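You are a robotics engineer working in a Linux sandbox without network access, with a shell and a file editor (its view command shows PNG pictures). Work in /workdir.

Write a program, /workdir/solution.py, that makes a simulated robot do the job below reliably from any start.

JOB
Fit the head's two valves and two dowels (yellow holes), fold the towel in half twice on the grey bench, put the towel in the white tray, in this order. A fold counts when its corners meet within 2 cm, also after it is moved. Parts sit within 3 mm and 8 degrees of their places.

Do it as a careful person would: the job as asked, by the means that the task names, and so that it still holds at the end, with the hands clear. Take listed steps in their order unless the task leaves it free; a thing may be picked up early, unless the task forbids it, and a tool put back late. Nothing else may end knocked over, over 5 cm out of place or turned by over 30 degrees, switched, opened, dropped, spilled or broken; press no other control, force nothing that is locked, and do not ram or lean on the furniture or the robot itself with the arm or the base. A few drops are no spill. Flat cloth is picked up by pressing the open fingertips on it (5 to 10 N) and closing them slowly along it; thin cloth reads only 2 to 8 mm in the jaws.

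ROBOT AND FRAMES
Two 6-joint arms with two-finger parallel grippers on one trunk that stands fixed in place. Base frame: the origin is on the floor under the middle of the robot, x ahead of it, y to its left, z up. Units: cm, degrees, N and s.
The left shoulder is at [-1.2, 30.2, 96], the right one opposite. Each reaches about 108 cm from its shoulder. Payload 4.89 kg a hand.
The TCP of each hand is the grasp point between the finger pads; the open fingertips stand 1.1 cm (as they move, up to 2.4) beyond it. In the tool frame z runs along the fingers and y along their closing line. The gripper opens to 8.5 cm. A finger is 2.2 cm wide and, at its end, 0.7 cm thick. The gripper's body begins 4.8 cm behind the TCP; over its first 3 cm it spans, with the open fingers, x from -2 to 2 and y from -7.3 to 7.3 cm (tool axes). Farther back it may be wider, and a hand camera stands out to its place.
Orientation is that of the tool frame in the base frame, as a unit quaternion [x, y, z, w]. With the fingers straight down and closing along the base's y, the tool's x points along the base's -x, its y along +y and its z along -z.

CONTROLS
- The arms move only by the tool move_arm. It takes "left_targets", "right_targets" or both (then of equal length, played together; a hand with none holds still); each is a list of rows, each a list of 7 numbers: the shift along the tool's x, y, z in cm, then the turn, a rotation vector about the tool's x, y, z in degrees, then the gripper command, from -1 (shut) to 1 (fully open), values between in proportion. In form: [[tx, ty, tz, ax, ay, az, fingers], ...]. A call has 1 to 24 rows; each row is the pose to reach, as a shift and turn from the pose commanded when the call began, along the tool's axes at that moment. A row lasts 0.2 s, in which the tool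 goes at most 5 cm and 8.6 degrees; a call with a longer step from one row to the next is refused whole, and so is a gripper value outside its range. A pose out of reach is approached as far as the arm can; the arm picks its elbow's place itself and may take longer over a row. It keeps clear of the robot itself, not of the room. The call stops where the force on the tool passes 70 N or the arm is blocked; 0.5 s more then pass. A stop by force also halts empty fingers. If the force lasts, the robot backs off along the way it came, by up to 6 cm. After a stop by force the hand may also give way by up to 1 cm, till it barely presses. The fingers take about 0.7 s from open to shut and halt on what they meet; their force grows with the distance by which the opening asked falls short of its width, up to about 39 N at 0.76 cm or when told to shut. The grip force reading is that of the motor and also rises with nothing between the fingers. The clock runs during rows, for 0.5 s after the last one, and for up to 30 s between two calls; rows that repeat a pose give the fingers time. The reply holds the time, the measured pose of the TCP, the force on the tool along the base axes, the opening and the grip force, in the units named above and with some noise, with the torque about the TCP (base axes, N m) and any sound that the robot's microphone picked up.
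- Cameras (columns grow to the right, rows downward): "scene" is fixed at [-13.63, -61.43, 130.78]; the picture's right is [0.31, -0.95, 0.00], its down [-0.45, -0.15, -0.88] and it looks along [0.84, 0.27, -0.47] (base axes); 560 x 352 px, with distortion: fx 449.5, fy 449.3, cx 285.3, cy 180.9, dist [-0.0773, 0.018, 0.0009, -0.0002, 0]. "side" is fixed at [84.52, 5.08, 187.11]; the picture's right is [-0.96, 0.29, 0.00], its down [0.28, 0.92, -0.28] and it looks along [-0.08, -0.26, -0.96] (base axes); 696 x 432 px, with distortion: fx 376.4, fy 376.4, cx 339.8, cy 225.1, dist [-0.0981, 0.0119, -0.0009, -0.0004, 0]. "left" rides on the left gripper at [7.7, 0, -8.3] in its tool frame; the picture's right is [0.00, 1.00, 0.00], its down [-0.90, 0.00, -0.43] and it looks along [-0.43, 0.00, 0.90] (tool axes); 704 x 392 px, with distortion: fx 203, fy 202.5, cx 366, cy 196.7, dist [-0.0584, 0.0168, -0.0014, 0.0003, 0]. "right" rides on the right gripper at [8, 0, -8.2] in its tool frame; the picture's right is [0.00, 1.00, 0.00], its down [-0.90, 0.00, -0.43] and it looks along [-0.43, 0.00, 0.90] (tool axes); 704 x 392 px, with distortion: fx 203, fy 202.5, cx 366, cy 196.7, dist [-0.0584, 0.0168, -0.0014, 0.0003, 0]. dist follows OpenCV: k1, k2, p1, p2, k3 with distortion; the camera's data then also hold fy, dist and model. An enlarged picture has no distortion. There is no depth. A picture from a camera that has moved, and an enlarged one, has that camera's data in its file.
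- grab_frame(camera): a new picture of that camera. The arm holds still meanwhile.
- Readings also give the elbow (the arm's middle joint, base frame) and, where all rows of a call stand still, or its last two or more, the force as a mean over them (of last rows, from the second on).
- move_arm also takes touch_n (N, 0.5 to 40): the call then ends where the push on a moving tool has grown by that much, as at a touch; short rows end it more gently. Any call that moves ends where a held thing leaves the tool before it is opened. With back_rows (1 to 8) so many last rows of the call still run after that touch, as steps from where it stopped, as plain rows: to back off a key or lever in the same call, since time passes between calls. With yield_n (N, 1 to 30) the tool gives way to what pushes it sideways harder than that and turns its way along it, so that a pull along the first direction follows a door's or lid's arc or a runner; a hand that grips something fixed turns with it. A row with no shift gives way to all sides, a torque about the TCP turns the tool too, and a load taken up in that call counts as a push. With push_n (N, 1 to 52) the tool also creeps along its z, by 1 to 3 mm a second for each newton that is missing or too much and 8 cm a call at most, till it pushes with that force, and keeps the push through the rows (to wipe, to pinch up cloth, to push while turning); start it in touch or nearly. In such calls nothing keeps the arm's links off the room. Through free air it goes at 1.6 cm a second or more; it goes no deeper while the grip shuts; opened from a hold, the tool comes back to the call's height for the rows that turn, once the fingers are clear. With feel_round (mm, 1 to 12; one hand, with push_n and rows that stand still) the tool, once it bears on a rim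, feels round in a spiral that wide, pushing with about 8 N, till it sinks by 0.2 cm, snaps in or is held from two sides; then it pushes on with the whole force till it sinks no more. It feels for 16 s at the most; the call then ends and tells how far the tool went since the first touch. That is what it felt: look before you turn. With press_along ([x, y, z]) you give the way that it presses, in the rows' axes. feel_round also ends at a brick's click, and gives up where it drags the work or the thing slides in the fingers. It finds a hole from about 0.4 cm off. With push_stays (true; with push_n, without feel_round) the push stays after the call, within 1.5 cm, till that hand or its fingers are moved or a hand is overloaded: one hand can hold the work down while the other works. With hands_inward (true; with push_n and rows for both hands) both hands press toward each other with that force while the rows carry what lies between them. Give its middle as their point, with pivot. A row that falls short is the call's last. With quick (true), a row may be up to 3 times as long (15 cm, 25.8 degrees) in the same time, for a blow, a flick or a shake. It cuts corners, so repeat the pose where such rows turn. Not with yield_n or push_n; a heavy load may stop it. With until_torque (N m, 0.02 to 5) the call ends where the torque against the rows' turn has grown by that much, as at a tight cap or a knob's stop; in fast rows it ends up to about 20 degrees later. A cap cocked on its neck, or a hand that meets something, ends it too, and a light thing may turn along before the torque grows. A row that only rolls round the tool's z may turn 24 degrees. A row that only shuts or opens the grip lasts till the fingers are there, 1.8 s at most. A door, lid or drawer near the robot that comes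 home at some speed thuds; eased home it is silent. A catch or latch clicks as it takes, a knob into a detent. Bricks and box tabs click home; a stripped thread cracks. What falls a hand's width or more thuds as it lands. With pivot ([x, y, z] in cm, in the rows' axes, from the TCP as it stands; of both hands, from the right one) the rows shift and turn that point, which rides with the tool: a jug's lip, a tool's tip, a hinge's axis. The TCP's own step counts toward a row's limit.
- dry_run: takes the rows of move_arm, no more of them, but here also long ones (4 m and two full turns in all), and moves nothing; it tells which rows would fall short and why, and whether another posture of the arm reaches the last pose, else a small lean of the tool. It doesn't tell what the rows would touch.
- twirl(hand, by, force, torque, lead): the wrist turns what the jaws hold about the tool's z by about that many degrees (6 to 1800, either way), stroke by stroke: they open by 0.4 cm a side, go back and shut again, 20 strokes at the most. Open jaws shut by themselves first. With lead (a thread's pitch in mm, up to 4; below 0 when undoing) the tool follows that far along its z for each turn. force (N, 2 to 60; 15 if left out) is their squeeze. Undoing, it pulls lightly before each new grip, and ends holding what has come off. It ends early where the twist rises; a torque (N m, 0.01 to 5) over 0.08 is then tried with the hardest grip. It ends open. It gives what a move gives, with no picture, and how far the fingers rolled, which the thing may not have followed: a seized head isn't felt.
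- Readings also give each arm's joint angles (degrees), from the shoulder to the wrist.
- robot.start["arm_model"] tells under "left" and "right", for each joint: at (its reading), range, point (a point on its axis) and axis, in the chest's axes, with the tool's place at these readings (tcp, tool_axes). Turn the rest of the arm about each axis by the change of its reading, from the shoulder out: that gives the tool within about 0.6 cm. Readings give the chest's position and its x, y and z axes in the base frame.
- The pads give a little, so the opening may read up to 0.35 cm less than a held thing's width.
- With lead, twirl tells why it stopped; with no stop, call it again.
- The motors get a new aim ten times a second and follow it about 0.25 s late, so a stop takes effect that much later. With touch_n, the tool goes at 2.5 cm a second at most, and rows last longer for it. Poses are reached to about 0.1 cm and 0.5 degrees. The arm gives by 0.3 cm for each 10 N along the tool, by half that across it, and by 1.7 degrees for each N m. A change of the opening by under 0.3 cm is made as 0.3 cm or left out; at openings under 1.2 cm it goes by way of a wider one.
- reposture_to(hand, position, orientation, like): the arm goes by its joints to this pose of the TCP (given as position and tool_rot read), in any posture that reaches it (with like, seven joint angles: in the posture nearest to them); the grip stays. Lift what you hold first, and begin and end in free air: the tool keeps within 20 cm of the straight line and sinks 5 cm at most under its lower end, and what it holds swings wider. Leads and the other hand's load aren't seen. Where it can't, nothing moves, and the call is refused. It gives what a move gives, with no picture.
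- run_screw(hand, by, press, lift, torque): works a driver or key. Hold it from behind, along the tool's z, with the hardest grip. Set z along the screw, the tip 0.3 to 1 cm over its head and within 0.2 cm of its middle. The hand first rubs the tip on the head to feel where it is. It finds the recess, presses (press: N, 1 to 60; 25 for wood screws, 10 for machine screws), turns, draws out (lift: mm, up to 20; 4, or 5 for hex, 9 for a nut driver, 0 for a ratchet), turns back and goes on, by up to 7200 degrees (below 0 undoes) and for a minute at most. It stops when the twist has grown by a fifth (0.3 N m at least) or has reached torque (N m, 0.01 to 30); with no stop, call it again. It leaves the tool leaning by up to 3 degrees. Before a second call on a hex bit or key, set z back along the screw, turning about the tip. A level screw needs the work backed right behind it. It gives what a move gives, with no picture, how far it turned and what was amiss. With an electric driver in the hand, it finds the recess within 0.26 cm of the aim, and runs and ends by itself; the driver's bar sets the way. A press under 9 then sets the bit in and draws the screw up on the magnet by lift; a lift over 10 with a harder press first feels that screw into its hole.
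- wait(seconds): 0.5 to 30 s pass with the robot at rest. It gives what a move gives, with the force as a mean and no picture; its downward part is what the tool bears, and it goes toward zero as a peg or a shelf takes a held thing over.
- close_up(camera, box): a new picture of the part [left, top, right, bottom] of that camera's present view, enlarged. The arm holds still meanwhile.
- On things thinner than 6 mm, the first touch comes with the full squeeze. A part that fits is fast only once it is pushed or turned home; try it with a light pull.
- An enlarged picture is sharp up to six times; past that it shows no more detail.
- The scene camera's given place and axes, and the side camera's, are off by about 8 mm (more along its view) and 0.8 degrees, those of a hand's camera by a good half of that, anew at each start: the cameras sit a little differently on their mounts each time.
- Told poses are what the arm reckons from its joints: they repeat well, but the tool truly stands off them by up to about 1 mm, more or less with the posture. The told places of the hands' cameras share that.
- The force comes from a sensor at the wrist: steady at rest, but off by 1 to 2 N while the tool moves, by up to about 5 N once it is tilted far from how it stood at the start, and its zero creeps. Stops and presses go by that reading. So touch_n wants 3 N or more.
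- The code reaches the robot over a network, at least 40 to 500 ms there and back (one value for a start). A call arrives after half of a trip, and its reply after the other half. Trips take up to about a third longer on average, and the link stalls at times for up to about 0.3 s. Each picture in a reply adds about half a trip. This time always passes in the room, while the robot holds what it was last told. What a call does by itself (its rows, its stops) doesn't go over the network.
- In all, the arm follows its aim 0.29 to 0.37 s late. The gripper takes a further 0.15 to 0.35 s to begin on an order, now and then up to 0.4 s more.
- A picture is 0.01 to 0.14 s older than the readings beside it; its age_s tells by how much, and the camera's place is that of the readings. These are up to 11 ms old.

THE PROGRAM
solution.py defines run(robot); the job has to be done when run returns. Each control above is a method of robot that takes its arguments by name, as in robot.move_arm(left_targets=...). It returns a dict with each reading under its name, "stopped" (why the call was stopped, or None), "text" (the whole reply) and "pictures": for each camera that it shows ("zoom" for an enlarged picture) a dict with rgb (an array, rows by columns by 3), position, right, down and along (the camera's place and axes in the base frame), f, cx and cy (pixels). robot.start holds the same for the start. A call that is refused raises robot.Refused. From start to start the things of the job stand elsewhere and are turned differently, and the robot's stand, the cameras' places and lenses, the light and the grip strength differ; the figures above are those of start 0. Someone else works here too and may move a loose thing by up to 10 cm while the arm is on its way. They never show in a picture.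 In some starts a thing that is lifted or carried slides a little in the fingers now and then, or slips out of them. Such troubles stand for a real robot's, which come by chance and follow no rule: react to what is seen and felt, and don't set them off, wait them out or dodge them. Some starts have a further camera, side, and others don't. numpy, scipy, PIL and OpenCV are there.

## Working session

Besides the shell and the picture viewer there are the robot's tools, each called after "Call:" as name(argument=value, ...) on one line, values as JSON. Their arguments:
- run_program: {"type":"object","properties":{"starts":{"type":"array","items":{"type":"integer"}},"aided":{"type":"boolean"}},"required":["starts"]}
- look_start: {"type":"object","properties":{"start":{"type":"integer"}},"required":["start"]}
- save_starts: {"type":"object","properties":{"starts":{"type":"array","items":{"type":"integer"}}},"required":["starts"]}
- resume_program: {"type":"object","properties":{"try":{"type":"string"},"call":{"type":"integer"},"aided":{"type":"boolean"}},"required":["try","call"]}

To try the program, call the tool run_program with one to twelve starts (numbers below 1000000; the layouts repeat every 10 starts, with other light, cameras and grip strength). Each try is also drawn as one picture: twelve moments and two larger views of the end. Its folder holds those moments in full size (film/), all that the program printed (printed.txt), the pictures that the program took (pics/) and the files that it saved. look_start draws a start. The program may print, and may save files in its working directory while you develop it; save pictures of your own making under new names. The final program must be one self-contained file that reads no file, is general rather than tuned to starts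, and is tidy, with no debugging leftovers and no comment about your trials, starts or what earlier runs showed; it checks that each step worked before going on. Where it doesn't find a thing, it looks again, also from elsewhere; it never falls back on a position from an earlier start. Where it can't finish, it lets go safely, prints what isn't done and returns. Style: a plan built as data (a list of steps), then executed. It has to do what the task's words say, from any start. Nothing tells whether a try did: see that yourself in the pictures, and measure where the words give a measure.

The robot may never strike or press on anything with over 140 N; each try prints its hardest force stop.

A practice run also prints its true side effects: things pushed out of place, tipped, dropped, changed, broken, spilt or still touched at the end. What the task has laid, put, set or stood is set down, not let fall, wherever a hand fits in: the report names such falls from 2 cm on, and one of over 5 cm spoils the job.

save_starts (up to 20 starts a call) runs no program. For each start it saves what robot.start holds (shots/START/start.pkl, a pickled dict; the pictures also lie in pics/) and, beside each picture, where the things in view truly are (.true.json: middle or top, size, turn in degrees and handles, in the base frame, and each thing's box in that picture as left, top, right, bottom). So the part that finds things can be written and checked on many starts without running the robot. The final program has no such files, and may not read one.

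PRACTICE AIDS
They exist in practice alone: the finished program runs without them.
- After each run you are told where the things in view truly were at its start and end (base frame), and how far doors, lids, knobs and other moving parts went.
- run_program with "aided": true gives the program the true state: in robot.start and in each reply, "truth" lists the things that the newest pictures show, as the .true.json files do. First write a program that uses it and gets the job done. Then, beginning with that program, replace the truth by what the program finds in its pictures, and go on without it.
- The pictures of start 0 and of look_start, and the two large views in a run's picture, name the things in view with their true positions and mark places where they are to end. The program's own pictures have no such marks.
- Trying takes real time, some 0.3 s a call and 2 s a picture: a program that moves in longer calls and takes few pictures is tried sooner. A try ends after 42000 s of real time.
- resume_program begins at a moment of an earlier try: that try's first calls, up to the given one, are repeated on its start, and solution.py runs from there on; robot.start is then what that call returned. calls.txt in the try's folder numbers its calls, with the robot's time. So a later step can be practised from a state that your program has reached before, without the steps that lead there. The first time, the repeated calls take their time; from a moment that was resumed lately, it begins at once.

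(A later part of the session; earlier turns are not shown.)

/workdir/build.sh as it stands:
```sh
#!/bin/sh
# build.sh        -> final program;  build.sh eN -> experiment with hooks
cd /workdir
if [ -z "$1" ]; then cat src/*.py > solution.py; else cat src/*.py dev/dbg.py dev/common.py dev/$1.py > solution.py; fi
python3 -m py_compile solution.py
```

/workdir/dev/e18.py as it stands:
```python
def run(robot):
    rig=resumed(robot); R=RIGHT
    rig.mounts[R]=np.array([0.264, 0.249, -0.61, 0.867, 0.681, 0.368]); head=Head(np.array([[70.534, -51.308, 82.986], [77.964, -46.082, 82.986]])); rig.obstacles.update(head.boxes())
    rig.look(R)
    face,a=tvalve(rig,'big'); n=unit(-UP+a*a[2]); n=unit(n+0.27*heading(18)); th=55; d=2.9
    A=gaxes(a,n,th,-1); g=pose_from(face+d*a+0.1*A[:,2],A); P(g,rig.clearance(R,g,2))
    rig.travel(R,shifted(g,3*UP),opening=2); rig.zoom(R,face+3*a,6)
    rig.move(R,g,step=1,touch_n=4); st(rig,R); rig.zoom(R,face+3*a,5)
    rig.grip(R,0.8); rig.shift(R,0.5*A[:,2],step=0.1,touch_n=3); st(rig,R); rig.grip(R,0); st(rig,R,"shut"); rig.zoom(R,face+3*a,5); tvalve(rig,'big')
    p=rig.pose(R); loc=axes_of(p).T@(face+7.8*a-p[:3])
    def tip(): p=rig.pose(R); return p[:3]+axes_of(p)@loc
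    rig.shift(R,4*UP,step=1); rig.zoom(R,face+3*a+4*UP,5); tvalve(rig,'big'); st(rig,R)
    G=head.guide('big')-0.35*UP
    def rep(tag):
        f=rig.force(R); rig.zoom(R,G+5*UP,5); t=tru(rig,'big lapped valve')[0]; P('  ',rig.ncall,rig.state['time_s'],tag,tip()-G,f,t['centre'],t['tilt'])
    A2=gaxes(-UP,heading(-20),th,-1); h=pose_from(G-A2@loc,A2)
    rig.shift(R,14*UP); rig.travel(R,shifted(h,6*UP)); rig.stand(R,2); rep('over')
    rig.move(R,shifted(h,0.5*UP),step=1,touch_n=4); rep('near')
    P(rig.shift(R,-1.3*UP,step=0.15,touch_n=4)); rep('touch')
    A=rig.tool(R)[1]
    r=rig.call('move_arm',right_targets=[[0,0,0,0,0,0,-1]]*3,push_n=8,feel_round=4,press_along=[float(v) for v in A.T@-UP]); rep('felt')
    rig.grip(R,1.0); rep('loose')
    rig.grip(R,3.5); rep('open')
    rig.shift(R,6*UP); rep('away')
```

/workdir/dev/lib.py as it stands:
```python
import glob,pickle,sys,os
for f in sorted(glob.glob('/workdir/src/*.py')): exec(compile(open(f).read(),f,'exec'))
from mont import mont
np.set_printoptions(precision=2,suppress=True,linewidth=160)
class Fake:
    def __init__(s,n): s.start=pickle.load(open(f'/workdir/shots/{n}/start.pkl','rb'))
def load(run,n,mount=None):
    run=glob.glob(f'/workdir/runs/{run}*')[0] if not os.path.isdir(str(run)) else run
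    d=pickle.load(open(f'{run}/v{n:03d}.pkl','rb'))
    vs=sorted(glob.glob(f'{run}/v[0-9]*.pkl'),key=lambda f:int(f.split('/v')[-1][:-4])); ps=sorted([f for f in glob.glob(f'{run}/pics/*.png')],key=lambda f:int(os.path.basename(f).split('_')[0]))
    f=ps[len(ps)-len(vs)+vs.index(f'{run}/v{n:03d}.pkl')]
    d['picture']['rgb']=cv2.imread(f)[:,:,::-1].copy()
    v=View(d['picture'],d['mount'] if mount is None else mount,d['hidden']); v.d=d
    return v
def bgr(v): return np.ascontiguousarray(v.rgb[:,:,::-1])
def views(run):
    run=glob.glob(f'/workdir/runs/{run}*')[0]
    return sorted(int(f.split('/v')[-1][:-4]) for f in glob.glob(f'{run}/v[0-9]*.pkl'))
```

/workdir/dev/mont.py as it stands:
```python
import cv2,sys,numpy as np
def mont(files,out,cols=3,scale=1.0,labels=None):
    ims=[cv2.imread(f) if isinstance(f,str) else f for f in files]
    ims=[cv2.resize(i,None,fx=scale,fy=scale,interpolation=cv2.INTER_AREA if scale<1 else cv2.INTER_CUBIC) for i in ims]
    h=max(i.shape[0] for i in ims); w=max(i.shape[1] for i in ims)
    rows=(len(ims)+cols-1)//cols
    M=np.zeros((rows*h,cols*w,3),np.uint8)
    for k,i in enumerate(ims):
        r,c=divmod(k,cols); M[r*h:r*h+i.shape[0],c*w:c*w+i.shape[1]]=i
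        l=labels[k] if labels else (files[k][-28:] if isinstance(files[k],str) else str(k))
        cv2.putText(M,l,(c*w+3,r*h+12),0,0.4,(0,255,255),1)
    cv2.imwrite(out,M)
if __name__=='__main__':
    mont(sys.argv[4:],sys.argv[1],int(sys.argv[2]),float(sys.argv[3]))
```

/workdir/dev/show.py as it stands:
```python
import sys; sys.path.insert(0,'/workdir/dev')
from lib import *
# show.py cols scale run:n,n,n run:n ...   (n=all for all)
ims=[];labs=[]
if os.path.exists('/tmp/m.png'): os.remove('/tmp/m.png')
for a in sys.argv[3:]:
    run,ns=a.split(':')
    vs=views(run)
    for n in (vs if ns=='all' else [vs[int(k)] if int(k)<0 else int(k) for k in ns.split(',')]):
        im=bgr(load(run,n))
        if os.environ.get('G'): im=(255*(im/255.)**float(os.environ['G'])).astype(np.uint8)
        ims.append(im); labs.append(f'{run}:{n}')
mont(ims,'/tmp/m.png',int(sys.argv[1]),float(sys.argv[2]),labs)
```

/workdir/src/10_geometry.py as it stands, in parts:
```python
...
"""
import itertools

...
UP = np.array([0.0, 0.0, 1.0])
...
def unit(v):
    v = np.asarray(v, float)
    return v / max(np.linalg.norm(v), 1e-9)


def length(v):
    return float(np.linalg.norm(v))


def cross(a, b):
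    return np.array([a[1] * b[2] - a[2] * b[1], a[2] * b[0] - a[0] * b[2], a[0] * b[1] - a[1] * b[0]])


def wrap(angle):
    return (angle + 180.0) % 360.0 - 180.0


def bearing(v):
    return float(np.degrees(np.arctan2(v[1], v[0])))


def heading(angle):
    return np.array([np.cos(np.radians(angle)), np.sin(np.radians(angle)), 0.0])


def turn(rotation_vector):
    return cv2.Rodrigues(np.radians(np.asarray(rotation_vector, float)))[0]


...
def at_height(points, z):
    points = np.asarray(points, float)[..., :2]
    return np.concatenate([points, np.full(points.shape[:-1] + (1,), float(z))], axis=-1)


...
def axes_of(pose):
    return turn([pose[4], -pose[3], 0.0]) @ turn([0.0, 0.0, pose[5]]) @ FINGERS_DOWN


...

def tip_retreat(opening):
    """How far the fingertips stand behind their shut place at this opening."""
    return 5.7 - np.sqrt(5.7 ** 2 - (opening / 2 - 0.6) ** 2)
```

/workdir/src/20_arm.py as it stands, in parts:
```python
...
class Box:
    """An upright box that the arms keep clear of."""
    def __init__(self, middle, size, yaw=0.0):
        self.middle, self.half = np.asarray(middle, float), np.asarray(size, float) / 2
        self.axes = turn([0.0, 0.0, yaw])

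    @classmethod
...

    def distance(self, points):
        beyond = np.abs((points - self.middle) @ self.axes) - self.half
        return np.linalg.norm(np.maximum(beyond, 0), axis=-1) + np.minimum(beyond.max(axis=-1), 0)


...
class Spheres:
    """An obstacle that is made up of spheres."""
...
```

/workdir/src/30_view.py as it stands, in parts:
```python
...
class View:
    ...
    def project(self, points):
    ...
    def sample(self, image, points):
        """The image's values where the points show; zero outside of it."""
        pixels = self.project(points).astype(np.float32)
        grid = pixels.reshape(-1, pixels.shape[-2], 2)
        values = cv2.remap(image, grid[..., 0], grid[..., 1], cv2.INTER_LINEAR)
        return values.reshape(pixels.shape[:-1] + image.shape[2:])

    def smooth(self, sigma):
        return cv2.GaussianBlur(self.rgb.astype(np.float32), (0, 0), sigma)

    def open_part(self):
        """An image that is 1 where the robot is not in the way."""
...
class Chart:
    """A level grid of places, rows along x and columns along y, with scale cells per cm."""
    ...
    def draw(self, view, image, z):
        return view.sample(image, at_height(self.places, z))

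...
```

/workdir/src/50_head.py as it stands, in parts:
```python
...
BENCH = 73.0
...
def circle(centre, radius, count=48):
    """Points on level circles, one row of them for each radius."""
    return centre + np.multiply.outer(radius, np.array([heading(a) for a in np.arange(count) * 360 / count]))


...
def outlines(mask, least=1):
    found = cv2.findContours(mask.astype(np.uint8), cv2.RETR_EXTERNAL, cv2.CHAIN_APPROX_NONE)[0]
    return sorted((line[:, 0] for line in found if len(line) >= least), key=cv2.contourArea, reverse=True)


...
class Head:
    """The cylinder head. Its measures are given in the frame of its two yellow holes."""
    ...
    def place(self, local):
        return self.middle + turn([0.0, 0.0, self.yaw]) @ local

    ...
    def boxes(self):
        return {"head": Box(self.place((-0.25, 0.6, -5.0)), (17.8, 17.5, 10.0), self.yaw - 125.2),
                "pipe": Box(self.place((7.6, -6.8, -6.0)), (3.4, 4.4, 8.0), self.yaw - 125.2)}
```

Call:
resume_program(try="016_start5", call=13, aided=true)

```text
start 5: the program crashed; ended at 31 s after 13 calls; force stops 0; side effects: clean intake is still touched; picture: runs/021_start5/film.png
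truly, at the start (base frame, cm): scraped cylinder head middle [75.7, -48.3, 78.0], turned -90.0 degrees; big lapped valve middle [60.9, -47.3, 73.8], turned -162.0 degrees; small lapped valve middle [92.4, -68.5, 73.7], turned -175.0 degrees; dowel sleeve middle [64.6, -63.1, 77.6], turned -101.0 degrees; dowel sleeve middle [63.9, -66.5, 77.6], turned -101.0 degrees; towel middle [83.0, -3.6, 74.7], its own corners [[80.9, -6.7, 73.1], [88.9, -13.1, 75.4], [98.5, -2.0, 73.2], [74.7, 9.6, 73.1]], 31% lying open; grey bench top [83.4, -28.8, 73.0], turned -90.0 degrees; white tray top [95.9, -47.5, 73.4], turned -90.0 degrees; valve block middle [69.0, -65.7, 75.2], turned -101.0 degrees
truly, at the end (base frame, cm): scraped cylinder head middle [75.7, -48.3, 78.0], turned -90.0 degrees; big lapped valve middle [60.8, -47.3, 91.9], turned -162.0 degrees; small lapped valve middle [92.4, -68.5, 73.7], turned -175.0 degrees; dowel sleeve middle [64.6, -63.1, 77.6], turned -101.0 degrees; dowel sleeve middle [63.9, -66.5, 77.6], turned -101.0 degrees; towel middle [83.0, -3.6, 74.7], its own corners [[80.9, -6.7, 73.1], [88.9, -13.1, 75.4], [98.5, -2.0, 73.2], [74.7, 9.6, 73.1]], 31% lying open; grey bench top [83.4, -28.8, 73.0], turned -90.0 degrees; white tray top [95.9, -47.5, 73.4], turned -90.0 degrees; valve block middle [69.0, -65.7, 75.2], turned -101.0 degrees; white tray middle [95.9, -47.5, 74.4], turned -90.0 degrees
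big [60.9, -47.3, 73.8] -162.0 82
[60.63, -46.4, 73.85, 20.7, -22.2, -77.72] 0.09
 4 22.6 [60.63, -46.44, 73.92, 20.49, -22.08, -77.47] F [0.5, -1.5, -0.6] o 1.99 0.0
 7 26.1 [60.72, -46.51, 73.76, 20.49, -22.05, -77.39] F [0.1, -0.8, -0.4] o 0.79 0.1
shut 8 27.6 [60.71, -46.51, 73.78, 20.5, -22.24, -77.47] F [0.2, -0.9, -0.1] o 0.53 32.5
big [60.9, -47.3, 73.8] -162.0 82
big [60.9, -47.3, 77.8] -162.0 82
 11 29.4 [60.7, -46.53, 77.74, 20.52, -22.05, -77.3] F [0.4, -1.0, -0.5] o 0.53 32.1
Traceback (most recent call last):
  File "solution.py", line 665, in run
    rig.shift(R,14*UP); rig.travel(R,shifted(h,6*UP)); rig.stand(R,2); rep('over')
                        ~~~~~~~~~~^^^^^^^^^^^^^^^^^^^
  File "solution.py", line 425, in travel
    stopped = self.move(hand, *self.route(hand, goal, widest), opening=opening, **options)
                               ~~~~~~~~~~^^^^^^^^^^^^^^^^^^^^
  File "solution.py", line 397, in route
    raise Setback(f"the {hand} hand has no room at {np.round(goal[:3])}")
<run_path>.Setback: the right hand has no room at [ 76. -49.  90.]
```

```bash
cd /workdir && G=0.7 python3 dev/show.py 4 0.6 021:all
```

```text
(no output)
```

View /tmp/m.png

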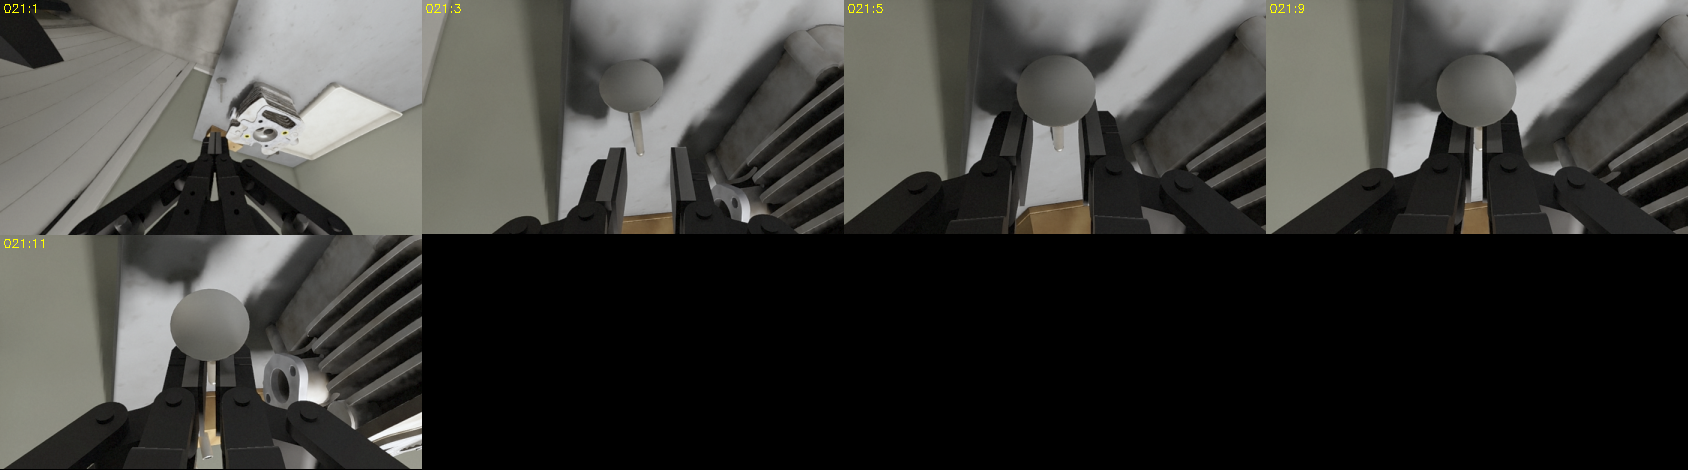

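```bash
cd /workdir && sed -i 's/heading(-20),th,-1/heading(-55),th,-1/' dev/e18.py && ./build.sh e18
```

```text
(no output)
```

Call:
resume_program(try="016_start5", call=13, aided=true)

```text
start 5: the program ran to its end; ended at 55 s after 29 calls; force stops 0; side effects: none; picture: runs/022_start5/film.png
truly, at the start (base frame, cm): scraped cylinder head middle [75.7, -48.3, 78.0], turned -90.0 degrees; big lapped valve middle [60.9, -47.3, 73.8], turned -162.0 degrees; small lapped valve middle [92.4, -68.5, 73.7], turned -175.0 degrees; dowel sleeve middle [64.6, -63.1, 77.6], turned -101.0 degrees; dowel sleeve middle [63.9, -66.5, 77.6], turned -101.0 degrees; towel middle [83.0, -3.6, 74.7], its own corners [[80.9, -6.7, 73.1], [88.9, -13.1, 75.4], [98.5, -2.0, 73.2], [74.7, 9.6, 73.1]], 31% lying open; grey bench top [83.4, -28.8, 73.0], turned -90.0 degrees; white tray top [95.9, -47.5, 73.4], turned -90.0 degrees; valve block middle [69.0, -65.7, 75.2], turned -101.0 degrees
truly, at the end (base frame, cm): scraped cylinder head middle [78.3, -46.5, 78.0], turned -89.0 degrees; big lapped valve middle [78.2, -47.0, 77.8], turned 44.0 degrees; small lapped valve middle [92.4, -68.5, 73.7], turned -175.0 degrees; dowel sleeve middle [64.6, -63.1, 77.6], turned -101.0 degrees; dowel sleeve middle [63.9, -66.5, 77.6], turned -101.0 degrees; towel middle [83.0, -3.6, 74.7], its own corners [[80.9, -6.7, 73.1], [88.9, -13.1, 75.4], [98.5, -2.0, 73.2], [74.7, 9.6, 73.1]], 31% lying open; grey bench top [83.4, -28.8, 73.0], turned -90.0 degrees; white tray top [95.9, -47.5, 73.4], turned -90.0 degrees; valve block middle [69.0, -65.7, 75.2], turned -101.0 degrees; white tray middle [95.9, -47.5, 74.4], turned -90.0 degrees
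big [60.9, -47.3, 73.8] -162.0 82
[60.63, -46.4, 73.85, 20.7, -22.2, -77.72] 0.09
 4 22.5 [60.68, -46.37, 73.94, 21.06, -22.12, -77.54] F [0.8, -1.1, 0.0] o 1.99 0.0
 7 25.7 [60.76, -46.46, 73.77, 21.06, -22.12, -77.54] F [0.8, -1.1, -0.1] o 0.79 0.1
shut 8 27.3 [60.76, -46.46, 73.77, 21.06, -22.12, -77.54] F [0.8, -0.8, -0.4] o 0.53 32.5
big [60.9, -47.3, 73.8] -162.0 82
big [60.9, -47.2, 77.8] -162.0 82
 11 29.0 [60.78, -46.48, 77.77, 21.06, -22.12, -77.54] F [0.3, -1.0, -0.9] o 0.53 32.8
   16 39.2 over [0.04, 0.0, 6.01] [-0.1, -1.1, -0.9] [75.6, -48.9, 88.9] 1
   18 42.4 near [-0.02, -0.03, 0.53] [0.5, -1.4, -0.9] [75.6, -48.9, 83.4] 1
stopped in row 7 (right hand): the force on the tool changed by as much as was asked; the commanded pose now lies on the row's line, as far along as the tool got
   20 44.5 touch [0.0, 0.03, -0.01] [0.4, -1.3, 0.2] [75.6, -48.9, 82.9] 1
   [21] stopped in row 3 (right hand): it sank and bears again, or is held from two sides; the commanded pose is now the measured one {'the right tool went since the first touch': [0.18, -0.09, -1.66]}
   22 50.5 felt [0.16, -0.0, -1.72] [-0.4, -1.0, -0.1] [75.7, -49.0, 81.2] 2
   24 51.8 loose [0.15, -0.06, -1.59] [-1.1, -3.2, 1.7] [75.7, -48.9, 80.7] 2
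   26 53.6 open [0.19, -0.17, -1.34] [-3.6, -5.9, 7.6] [76.2, -48.4, 80.9] 3
   28 54.9 away [0.21, -0.07, 4.39] [1.1, -0.9, -0.7] [78.1, -47.2, 80.9] 3
```

```bash
cd /workdir && G=0.7 python3 dev/show.py 4 0.6 022:-7,-6,-5,-4,-3,-2,-1
```

```text
(no output)
```

View /tmp/m.png

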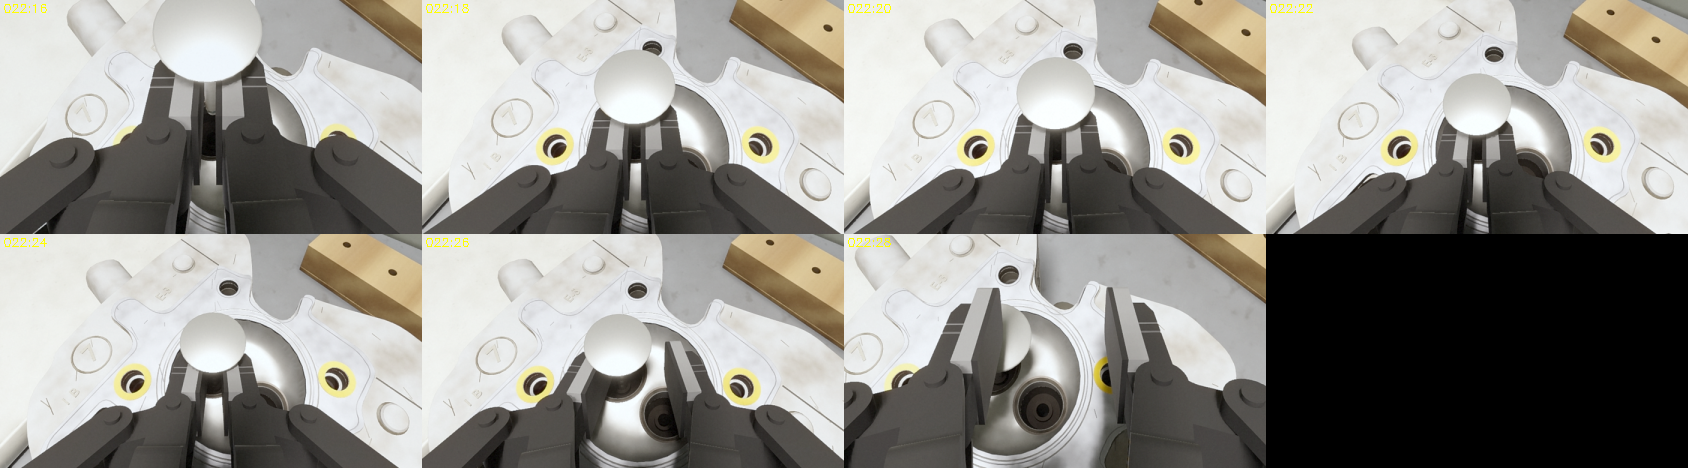

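```bash
cd /workdir
python3 - <<'E'
s=open('/workdir/src/20_arm.py').read()
s=s.replace('''        self.middle, self.half = np.asarray(middle, float), np.asarray(size, float) / 2
        self.axes = turn([0.0, 0.0, yaw])
''','''        self.middle, self.half = np.asarray(middle, float), np.asarray(size, float) / 2
        self.yaw, self.axes = yaw, turn([0.0, 0.0, yaw])
''')
s=s.replace('''    def distance(self, points):
        beyond =''','''    def corners(self, margin=0.0):
        signs = np.array(list(itertools.product((-1, 1), repeat=3)))
        return self.middle + (signs * (self.half + margin)) @ self.axes.T

    def distance(self, points):
        beyond =''')
open('/workdir/src/20_arm.py','w').write(s)
s=open('/workdir/src/10_geometry.py').read()
s=s.replace('''def tip_retreat''','''def climb(score, start, steps, rounds=200):
    """The values near start at which the score is highest, and that score."""
    start, steps = np.asarray(start, float), np.asarray(steps, float)
    simplex = np.vstack([np.zeros(len(start)), np.eye(len(start))])
    fit = minimize(lambda v: -score(start + v * steps), simplex[0], method="Nelder-Mead",
                   options={"initial_simplex": simplex, "xatol": 0.03, "fatol": np.inf, "maxfev": rounds})
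    return start + fit.x * steps, -fit.fun


def tip_retreat''')
open('/workdir/src/10_geometry.py','w').write(s)
E
cat > src/52_boxes.py <<'E'
# ---------------------------------------------------------------- finding the block and the tray

BENCH_LOW, BENCH_HIGH = np.array([57.4, -74.5]), np.array([109.6, 16.8])
BLOCK_SIZE, TRAY_SIZE = (14.0, 5.0, 3.6), (28.0, 21.5, 2.8)


def warmth(view):
    """How much redder than blue each pixel is: wood is warm, the towel is cold."""
    image = view.smooth(0.7) + 3
    return np.log(image[..., 0] / image[..., 2])


def woodness(view):
    return np.clip((warmth(view) - 0.6) / 0.2, -1, 1) * view.open_part()


def whiteness(view):
    shade, free = np.log(view.smooth(0.7).min(axis=2) + 3), view.open_part()
    chart = Chart(BENCH_LOW, BENCH_HIGH, 1)
    on_bench = chart.draw(view, shade, BENCH)[chart.draw(view, free * (np.abs(warmth(view)) < 0.4), BENCH) > 0.99]
    if len(on_bench) < 50:
        return 0 * free
    return np.clip((shade - np.float32(np.percentile(on_bench, 45)) - 0.25) / 0.1, -1, 1) * free


def find_box(views, likeness, size):
    """The box of this size on the bench whose outline best encloses what looks like it, or None."""
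    marks = [likeness(view) for view in views]
    chart = Chart(BENCH_LOW - 3, BENCH_HIGH, 3)
    drawn = np.array([chart.draw(view, mark, BENCH + size[2]) for view, mark in zip(views, marks)])
    agreed = (drawn.sum(axis=0) > 0.3 * np.abs(drawn).sum(axis=0) + 0.1).astype(np.uint8)
    lines = outlines(cv2.morphologyEx(agreed, cv2.MORPH_OPEN, np.ones((7, 7), np.uint8)))
    if not lines or cv2.contourArea(lines[0]) < 0.3 * size[0] * size[1] * chart.scale ** 2:
        return None
    middle, _, yaw = cv2.minAreaRect(chart.place(lines[0]).astype(np.float32))
    sums = [np.cumsum(np.pad(mark, 1), axis=1) for mark in marks]

    def box(values):
        return Box((*values[:2], BENCH + size[2] / 2), size, values[2])

    def enclosed(values):
        total = 0.0
        for view, running in zip(views, sums):
            hull = cv2.convexHull(view.project(box(values).corners()).astype(np.float32))[:, 0] + [0.5, 1]
            line = np.vstack([np.linspace(a, b, 40) for a, b in zip(hull, np.roll(hull, -1, axis=0))])
            along = ndimage.map_coordinates(running, ((line[1:] + line[:-1]) / 2).T[::-1], order=1, mode="nearest")
            total += along @ np.diff(line[:, 1])
        return total

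    fits = [climb(enclosed, (*middle, yaw + quarter), (0.6, 0.6, 3.0)) for quarter in (0, 90)]
    return box(max(fits, key=lambda fit: fit[1])[0])


E
cat > src/54_parts.py <<'E'
# ---------------------------------------------------------------- finding valves and dowels

Kind = namedtuple("Kind", "name length top_radius radius shank")
BIG_VALVE = Kind("big valve", 7.8, 1.4, 0.275, 1.5)
SMALL_VALVE = Kind("small valve", 7.8, 1.2, 0.275, 1.5)
DOWEL = Kind("dowel", 2.0, 0.45, 0.45, 0.1)
VALVES = (BIG_VALVE, SMALL_VALVE)


class Part:
    """A valve or a dowel: the middle of its upper end and the way from there to its tip."""

    def __init__(self, kind, top, axis):
        self.kind, self.top, self.axis = kind, np.asarray(top, float), unit(axis)
        self.middle, self.tip = self.at(kind.length / 2), self.at(kind.length)

    @classmethod
    def lying(cls, kind, place, yaw, level=BENCH):
        """The part as it rests on its side, on its tip or on the bench's front edge."""
        way = heading(yaw)
        borne = np.clip((place[0] - BENCH_LOW[0] - 0.2) / max(-way[0], 1e-3), 3.0, 7.7)
        slope = (kind.top_radius - kind.radius) / borne
        return cls(kind, at_height(place, level + kind.top_radius), way - slope * UP)

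    def at(self, depth):
        return self.top + np.multiply.outer(depth, self.axis)

    def carried(self, start, end):
        """The part after the hand that holds it has gone from one pose to another."""
        change = axes_of(end) @ axes_of(start).T
        return Part(self.kind, end[:3] + change @ (self.top - start[:3]), change @ self.axis)

    def across(self, eye):
        side = unit(cross(self.axis, self.middle - eye))
        return side, cross(side, self.axis)

    def spheres(self):
        kind, (side, far) = self.kind, self.across(self.middle + [1.0, 2.0, 9.0])
        ring = circle(np.zeros(3), kind.top_radius - kind.radius, 10)[:, :2] @ [side, far]
        points = np.vstack([self.at(np.arange(0.3, kind.length, 0.6)), self.at(0.2) + ring])
        return np.c_[points, np.full(len(points), kind.radius)]

    def edges(self, eye):
        """Points on the edges that show from the eye, and the edges' directions: shank first, then top."""
        kind, (side, far) = self.kind, self.across(eye)
        shank = self.at(np.linspace(kind.shank, kind.length - 0.2, 10))
        outward, around = COMPASS @ [side, far], COMPASS @ [far, -side]
        end = [3, 5, 7, 9] if (self.tip - eye) @ self.axis < 0 else [15, 17, 19, 21]
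        points = [shank + kind.radius * side, shank - kind.radius * side,
                  self.tip + kind.radius * outward[end], self.at(0.03) + kind.top_radius * outward]
        return np.vstack(points), np.vstack([np.tile(self.axis, (20, 1)), around[end], around])


COMPASS = circle(np.zeros(3), 1.0, 24)[:, :2]


class Edges:
    """The edges in some views, at a blur in cm as seen at a place."""

    def __init__(self, views, place, blur):
        self.views, self.fields = views, []
        for view in views:
            sigma = max(0.8, blur * view.focal[0] / length(place - view.place))
            shade = np.log(view.smooth(sigma) + 12)
            right, down = (cv2.Sobel(shade, -1, *order) * (sigma / 8) for order in ((1, 0), (0, 1)))
            strength = (right ** 2 + down ** 2).mean(axis=2) + 0.03 ** 2
            free = view.open_part()
            self.fields.append(np.dstack([(right ** 2 - down ** 2).mean(axis=2) / strength * free,
                                          (2 * right * down).mean(axis=2) / strength * free, free]))

    def agreement(self, part):
        """How well the shank's edges and the top's show, each from -1 to 1."""
        matches, weights = np.zeros(2), np.full(2, 8.0)
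        for view, field in zip(self.views, self.fields):
            points, directions = part.edges(view.place)
            x, y = (view.project(points + 0.02 * directions) - view.project(points)).T
            values = view.sample(field, points)
            match = (values[:, 0] * (y * y - x * x) - values[:, 1] * 2 * x * y) / (x * x + y * y + 1e-12)
            matches += match.reshape(2, -1).sum(axis=1)
            weights += values[:, 2].reshape(2, -1).sum(axis=1)
        return matches / weights

    def score(self, part):
        shank, top = self.agreement(part)
        return (shank + top + min(shank, top)) / 3

    def fit(self, make, start, steps):
        values, score = climb(lambda values: self.score(make(values)), start, steps)
        return make(values), score

    def fit_lying(self, part, kinds, step=0.2):
        level = part.top[2] - part.kind.top_radius
        fits = [self.fit(lambda v: Part.lying(kind, v, v[2], level), (*part.top[:2], bearing(part.axis)),
                         (step, step, 15 * step)) for kind in kinds]
        return max(fits, key=lambda fit: fit[1])


def streaks(view, level, span, count=8):
    """The middles and bearings of thin things of this length that stand out from a level surface."""
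    chart = Chart(BENCH_LOW - [5, 1], BENCH_HIGH, 6)
    image = chart.draw(view, (70 * np.log(view.smooth(0.6) / 8 + 1)).astype(np.uint8), level + 0.7)
    free = ndimage.binary_erosion(chart.draw(view, view.open_part(), level + 0.7) > 0.99)
    contrast = np.abs(image - cv2.medianBlur(image, 17).astype(np.float32)).max(axis=2)
    marks = np.clip((contrast - 4) / 8, 0, 1) * free
    offsets = Chart((-3, -3), (3.1, 3.1), chart.scale).places
    answers, yaws = [], np.arange(0, 180, 7.5)
    for yaw in yaws:
        along, off = np.abs(offsets @ heading(yaw)[:2]), np.abs(offsets @ heading(yaw + 90)[:2])
        core, flanks = (along < span / 2) & (off < 0.3), (along < span / 2) & (np.abs(off - 1.1) < 0.25)
        answers.append(cv2.filter2D(marks, -1, (core / core.sum() - 0.7 * flanks / flanks.sum()).astype(np.float32)))
    best = np.max(answers, axis=0)
    peaks = np.argwhere((best == ndimage.maximum_filter(best, 15)) & (best > 0.25))
    peaks = sorted(map(tuple, peaks), key=lambda cell: -best[cell])[:count]
    return [(chart.places[cell], yaws[np.argmax([answer[cell] for answer in answers])]) for cell in peaks]


def find_lying(views, kinds, level=BENCH):
    """The parts of these kinds that may lie on a level surface, with their scores, best first."""
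    kind, found = kinds[0], []
    edges = Edges(views, at_height((BENCH_LOW + BENCH_HIGH) / 2, level), 0.1)
    span = 0.8 * (kind.length - kind.shank)
    for middle, yaw in [streak for view in views for streak in streaks(view, level, span)]:
        guesses = [Part.lying(kind, middle - share * kind.length * heading(way)[:2], way, level)
                   for way in (yaw, yaw + 180) for share in np.arange(0.2, 0.85, 0.03)]
        guess = max(guesses, key=edges.score)
        if edges.score(guess) > 0.1:
            found.append(edges.fit_lying(guess, kinds))
    distinct = []
    for part, score in sorted(found, key=lambda fit: -fit[1]):
        if all(Spheres(other.spheres()).distance(part.spheres()[:, :3]).min() > 0.2 or
               length(other.middle - part.middle) > 0.6 * kind.length for other, _ in distinct):
            distinct.append((part, score))
    return distinct


E
sed -i 's/^import itertools$/import itertools\nfrom collections import namedtuple/' src/10_geometry.py
cat > /tmp/a.py <<'E'
import sys,time; sys.path.insert(0,'/workdir/dev')
from lib import *
cal=pickle.load(open('/workdir/dev/cal015.pkl','rb'))
ims=[]
for s in range(10):
    holes,mount=cal[s]; head=Head(holes); run=f'015_start{s}'
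    vs=[load(run,n,mount) for n in (2,4,6,8,10)]
    T={t['name']:t for t in load(run,12).d['truth']}
    for v in vs: v.hidden=list(v.hidden)+[b.corners() for b in head.boxes().values()]
    t0=time.time()
    b=find_box(vs,woodness,BLOCK_SIZE); tr=find_box(vs,whiteness,TRAY_SIZE); t1=time.time()
    print(s,'block',(b.middle-T['valve block']['centre'])[:2],round((b.yaw-T['valve block']['yaw'])%180-90,1),'tray',(tr.middle-T['white tray'].get('top',T['white tray'].get('centre')))[:2],round((tr.yaw-T['white tray']['yaw']+90)%180-90,1),round(t1-t0,1))
    tw=Box(T['towel']['centre'],(28,28,6))
    for v in vs: v.hidden+=[b.corners(0.1),tr.corners(0.1),tw.corners()]
    f=find_lying(vs,VALVES); print('  t',round(time.time()-t1,1))
    for p,sc in f[:4]:
        t=min((T[k] for k in ('big lapped valve','small lapped valve')),key=lambda t:length(p.middle-t['centre']))
        print('    %.2f'%sc,p.kind.name,t['name'],p.middle-t['centre'],round(wrap(bearing(p.axis)-t['yaw']-90)))
E
python3 /tmp/a.py
```

```text
0 block [-0.07  0.04] 0.4 tray [ 1.   -0.06] 3.5 0.4
  t 5.1
    0.32 big valve small lapped valve [10.65 -0.48  0.14] -169
    0.19 small valve small lapped valve [29.78 -3.73  0.03] -83
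    0.18 small valve big lapped valve [-9.87 51.68 -0.75] 72
1 block [ 0.06 -0.  ] -0.4 tray [ 1.07 -0.71] 1.9 0.3
  t 3.1
    0.20 small valve small lapped valve [-8.36 46.92 -0.65] -5
    0.17 big valve small lapped valve [-8.28 51.68 -0.67] -178Traceback (most recent call last):
  File "/tmp/a.py", line 12, in <module>
    print(s,'block',(b.middle-T['valve block']['centre'])[:2],round((b.yaw-T['valve block']['yaw'])%180-90,1),'tray',(tr.middle-T['white tray'].get('top',T['white tray'].get('centre')))[:2],round((tr.yaw-T['white tray']['yaw']+90)%180-90,1),round(t1-t0,1))
                     ^^^^^^^^
AttributeError: 'NoneType' object has no attribute 'middle'
```

```bash
cd /workdir && cat > /tmp/b.py <<'E'
import sys,time; sys.path.insert(0,'/workdir/dev')
from lib import *
cal=pickle.load(open('/workdir/dev/cal015.pkl','rb'))
ims=[]
for s in (2,0):
    holes,mount=cal[s]; head=Head(holes); run=f'015_start{s}'
    vs=[load(run,n,mount) for n in (2,4,6,8,10)]
    for v in vs: v.hidden=list(v.hidden)+[b.corners() for b in head.boxes().values()]
    ims+=[(bgr(v)*(0.4+0.6*v.open_part()[...,None])).astype(np.uint8) for v in vs]
    ims+=[np.dstack([127+127*whiteness(v),127+0*whiteness(v),127+127*woodness(v)]).astype(np.uint8) for v in vs]
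mont(ims,'/tmp/m.png',5,0.5)
E
python3 /tmp/b.py
```

```text
(no output)
```

View /tmp/m.png

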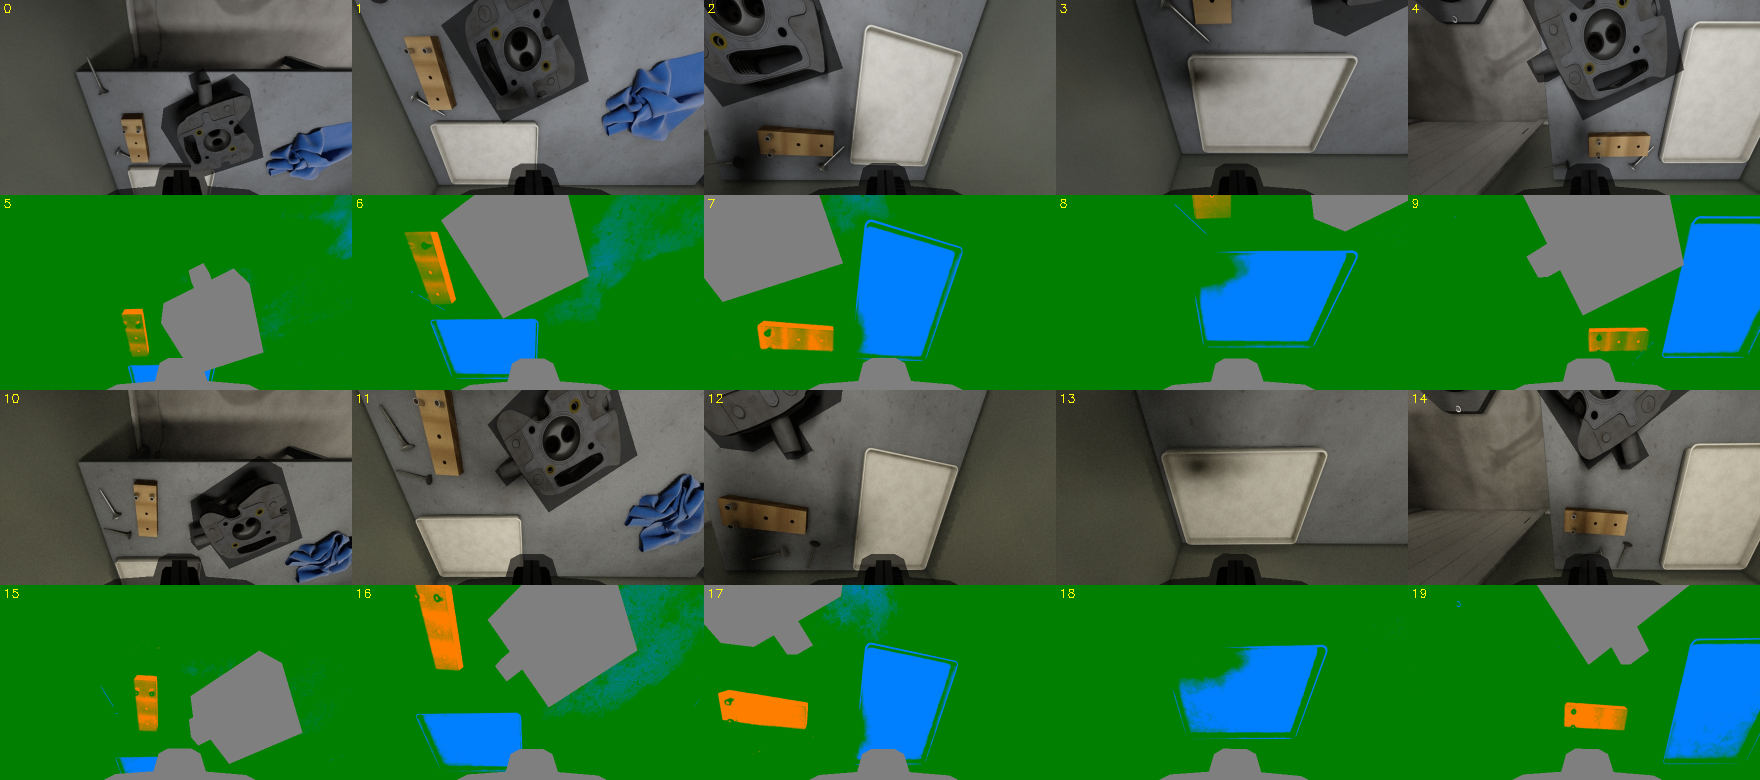

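```bash
cd /workdir && cat > /tmp/b.py <<'E'
import sys,time; sys.path.insert(0,'/workdir/dev')
from lib import *
cal=pickle.load(open('/workdir/dev/cal015.pkl','rb'))
s=0
holes,mount=cal[s]; head=Head(holes); run=f'015_start{s}'
vs=[load(run,n,mount) for n in (2,4,6,8,10)]
T={t['name']:t for t in load(run,12).d['truth']}
for v in vs: v.hidden=list(v.hidden)+[b.corners() for b in head.boxes().values()]
for v in vs[:2]: print(streaks(v,73,5))
t=T['big lapped valve']; p=Part.lying(BIG_VALVE,np.array(t['centre'])-3.86*heading(t['yaw']+90),t['yaw']+90); print(p.middle,t)
for v in vs+[load(run,n,mount) for n in (14,16)]:
    print(Edges([v],p.middle,0.1).agreement(p),Edges([v],p.middle,0.05).agreement(p))
E
python3 /tmp/b.py
```

```text
[(array([ 56.4, -21. ]), np.float64(90.0)), (array([ 56.4 , -20.83]), np.float64(90.0)), (array([ 56.4 , -20.67]), np.float64(90.0)), (array([ 56.4, -20.5]), np.float64(90.0)), (array([ 56.4 , -20.33]), np.float64(90.0)), (array([ 56.4 , -20.17]), np.float64(90.0)), (array([ 56.4, -20. ]), np.float64(90.0)), (array([ 56.57, -20.67]), np.float64(90.0))]
[(array([ 67.23, -74.17]), np.float64(0.0)), (array([ 85.57, -59.5 ]), np.float64(90.0)), (array([ 85.57, -59.33]), np.float64(90.0)), (array([ 85.57, -59.17]), np.float64(90.0)), (array([ 85.57, -59.  ]), np.float64(90.0)), (array([ 85.57, -58.83]), np.float64(90.0)), (array([ 85.57, -58.67]), np.float64(90.0)), (array([ 85.57, -58.5 ]), np.float64(90.0))]
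[ 66.7  -69.8   73.84] {'name': 'big lapped valve', 'centre': [66.7, -69.8, 73.8], 'size': [2.8, 2.8, 7.8], 'yaw': 112.0, 'tilt': 82, 'foot_top_z': [71.9, 75.7]}
[0.53 0.24] [0.53 0.24]
[0.48 0.37] [0.48 0.37]
[0.36 0.27] [0.36 0.27]
[0. 0.] [0. 0.]
[0.1  0.24] [0.1  0.24]
[0.36 0.  ] [0.5 0. ]
[0.56 0.32] [0.33 0.37]
```

```bash
cd /workdir && python3 - <<'E'
s=open('/workdir/src/54_parts.py').read()
a=s.index('    offsets = Chart((-3'); b=s.index('def find_lying')
s=s[:a]+'''    offsets = Chart((-8, -8), (8.1, 8.1), chart.scale).places
    answers, yaws = [], np.arange(0, 180, 7.5)
    for yaw in yaws:
        along, off = np.abs(offsets @ heading(yaw)[:2]), np.abs(offsets @ heading(yaw + 90)[:2])
        core, flanks = (along < span / 2) & (off < 0.3), (along < span / 2) & (np.abs(off - 1.1) < 0.25)
        beyond = (np.abs(along - span - 1.5) < 1) & (off < 0.3)
        kernel = core / core.sum() - 0.6 * flanks / flanks.sum() - 0.8 * beyond / beyond.sum()
        answers.append(cv2.filter2D(marks, -1, kernel.astype(np.float32)))
    best, found = np.max(answers, axis=0), []
    while len(found) < count and best.max() > 0.25:
        cell = np.unravel_index(best.argmax(), best.shape)
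        found.append((chart.places[cell], yaws[np.argmax([answer[cell] for answer in answers])]))
        best[np.linalg.norm(chart.places - chart.places[cell], axis=-1) < 0.6 * span] = 0
    return found


'''+s[b:]
s=s.replace("0.03 ** 2","0.015 ** 2")
open('/workdir/src/54_parts.py','w').write(s)
s=open('/workdir/src/52_boxes.py').read()
s=s.replace('''    """How much redder than blue each pixel is: wood is warm, the towel is cold."""
    image = view.smooth(0.7) + 3
    return np.log(image[..., 0] / image[..., 2])
''','''    """How much redder than the picture's greys each pixel is: wood is warm, the towel is cold."""
    image = view.smooth(0.7) + 3
    ratio = np.log(image[..., 0] / image[..., 2])
    greys = ratio[(np.abs(ratio) < 0.3) & (image[..., 1] > 25)]
    return ratio - np.float32(np.percentile(greys, 30) if len(greys) else 0)
''').replace("(warmth(view) - 0.6) / 0.2","(warmth(view) - 0.42) / 0.12")
open('/workdir/src/52_boxes.py','w').write(s)
E
python3 /tmp/a.py
```

```text
0 block [-0.07  0.02] 0.3 tray [ 1.   -0.06] 3.5 0.4
  t 4.6
    0.65 small valve small lapped valve [-0.05  0.07  0.03] 0
    0.53 small valve big lapped valve [ 0.01  0.07 -0.07] 0
    0.38 big valve small lapped valve [10.76 -0.49  0.14] -165
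    0.32 small valve small lapped valve [30.38 -3.73  0.03] -70
1 block [ 0.06 -0.01] -0.3 tray [ 1.06 -0.72] 1.9 0.4
  t 4.6
    0.55 small valve big lapped valve [-0.36  0.4  -0.07] -5
    0.53 small valve small lapped valve [0.05 0.06 0.03] 30
    0.33 big valve big lapped valve [28.61 -7.51  0.04] -17
    0.29 big valve big lapped valve [8.53 4.33 0.04] -129
2 block [-0.31  0.05] -0.0 tray [ 0.98 -0.81] 0.3 0.4
  t 3.9
    0.51 small valve big lapped valve [-0.12 -0.02 -0.07] 0
    0.33 small valve big lapped valve [ 4.54 23.86 -0.07] -152
    0.32 small valve big lapped valve [25.52 -6.97 -0.07] 141
    0.27 small valve big lapped valve [ 4.19  2.97 -0.07] 30
3 block [ 0.02 -0.03] -0.7 tray [0.7  0.14] 0.9 0.4
  t 4.0
    0.50 big valve big lapped valve [-0.06 -0.11  0.04] -15
    0.31 small valve big lapped valve [34.32 -1.99 -0.07] 153
    0.28 small valve small lapped valve [-14.77  34.67  -0.65] -144
    0.27 big valve big lapped valve [-11.17  -1.85   0.04] -43
4 block [ 0.11 -0.02] -0.4 tray [ 0.83 -0.12] -0.3 0.4
  t 4.2
    0.67 small valve small lapped valve [-0.01 -0.01  0.03] -1
    0.51 small valve big lapped valve [ 0.02  0.11 -0.07] 0
    0.30 small valve big lapped valve [27.72 -4.43 -0.07] -30
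    0.27 big valve big lapped valve [7.28 3.59 0.04] -141
5 block [-0.08 -0.01] 0.4 tray [0.02 0.11] -0.9 0.3
  t 3.9
    0.72 small valve small lapped valve [-0.12 -0.1   0.03] 0
    0.59 small valve big lapped valve [ 0.03  0.04 -0.07] 0
    0.31 small valve small lapped valve [14.24 -5.64  0.03] -87
    0.21 big valve big lapped valve [  0.03 -27.42  -0.77] 56
6 block [-0.11  0.03] -1.0 tray [ 0.63 -0.77] 0.0 0.3
  t 3.6
    0.60 small valve big lapped valve [-0.09 -0.05 -0.07] 0
    0.59 small valve small lapped valve [-0.06  0.02  0.03] -1
    0.32 small valve big lapped valve [ 30.1  -15.02  -0.07] 168
    0.24 small valve small lapped valve [-6.25 36.15 -0.65] -98
7 block [0.04 0.06] 0.1 tray [1.16 0.14] 2.3 0.4
  t 4.6
    0.49 small valve big lapped valve [-0.18  0.27 -0.07] -1
    0.48 small valve small lapped valve [-0.12  0.01  0.03] 1
    0.33 small valve big lapped valve [ 23.74 -12.71  -0.07] 95
    0.31 small valve big lapped valve [ 5.03 -4.44 -0.07] -8
8 block [ 0.04 -0.02] 1.1 tray [ 1.   -0.72] 1.0 0.4
  t 3.8
    0.55 big valve big lapped valve [0.   0.14 0.04] -2
    0.31 big valve big lapped valve [42.03 -2.72  0.04] -20
    0.28 small valve small lapped valve [33.77 24.37  0.43] -165
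    0.26 big valve big lapped valve [22.49  9.53  0.04] -130
9 block [-0.08 -0.05] -0.2 tray [ 0.56 -0.16] 0.8 0.4
  t 4.0
    0.55 small valve big lapped valve [-0.17 -0.07 -0.07] 4
    0.43 big valve small lapped valve [30.39 -6.01  0.14] 170
    0.27 big valve small lapped valve [ 0.55 18.71  0.14] 169
    0.18 big valve small lapped valve [7.59 4.92 0.14] -168
```

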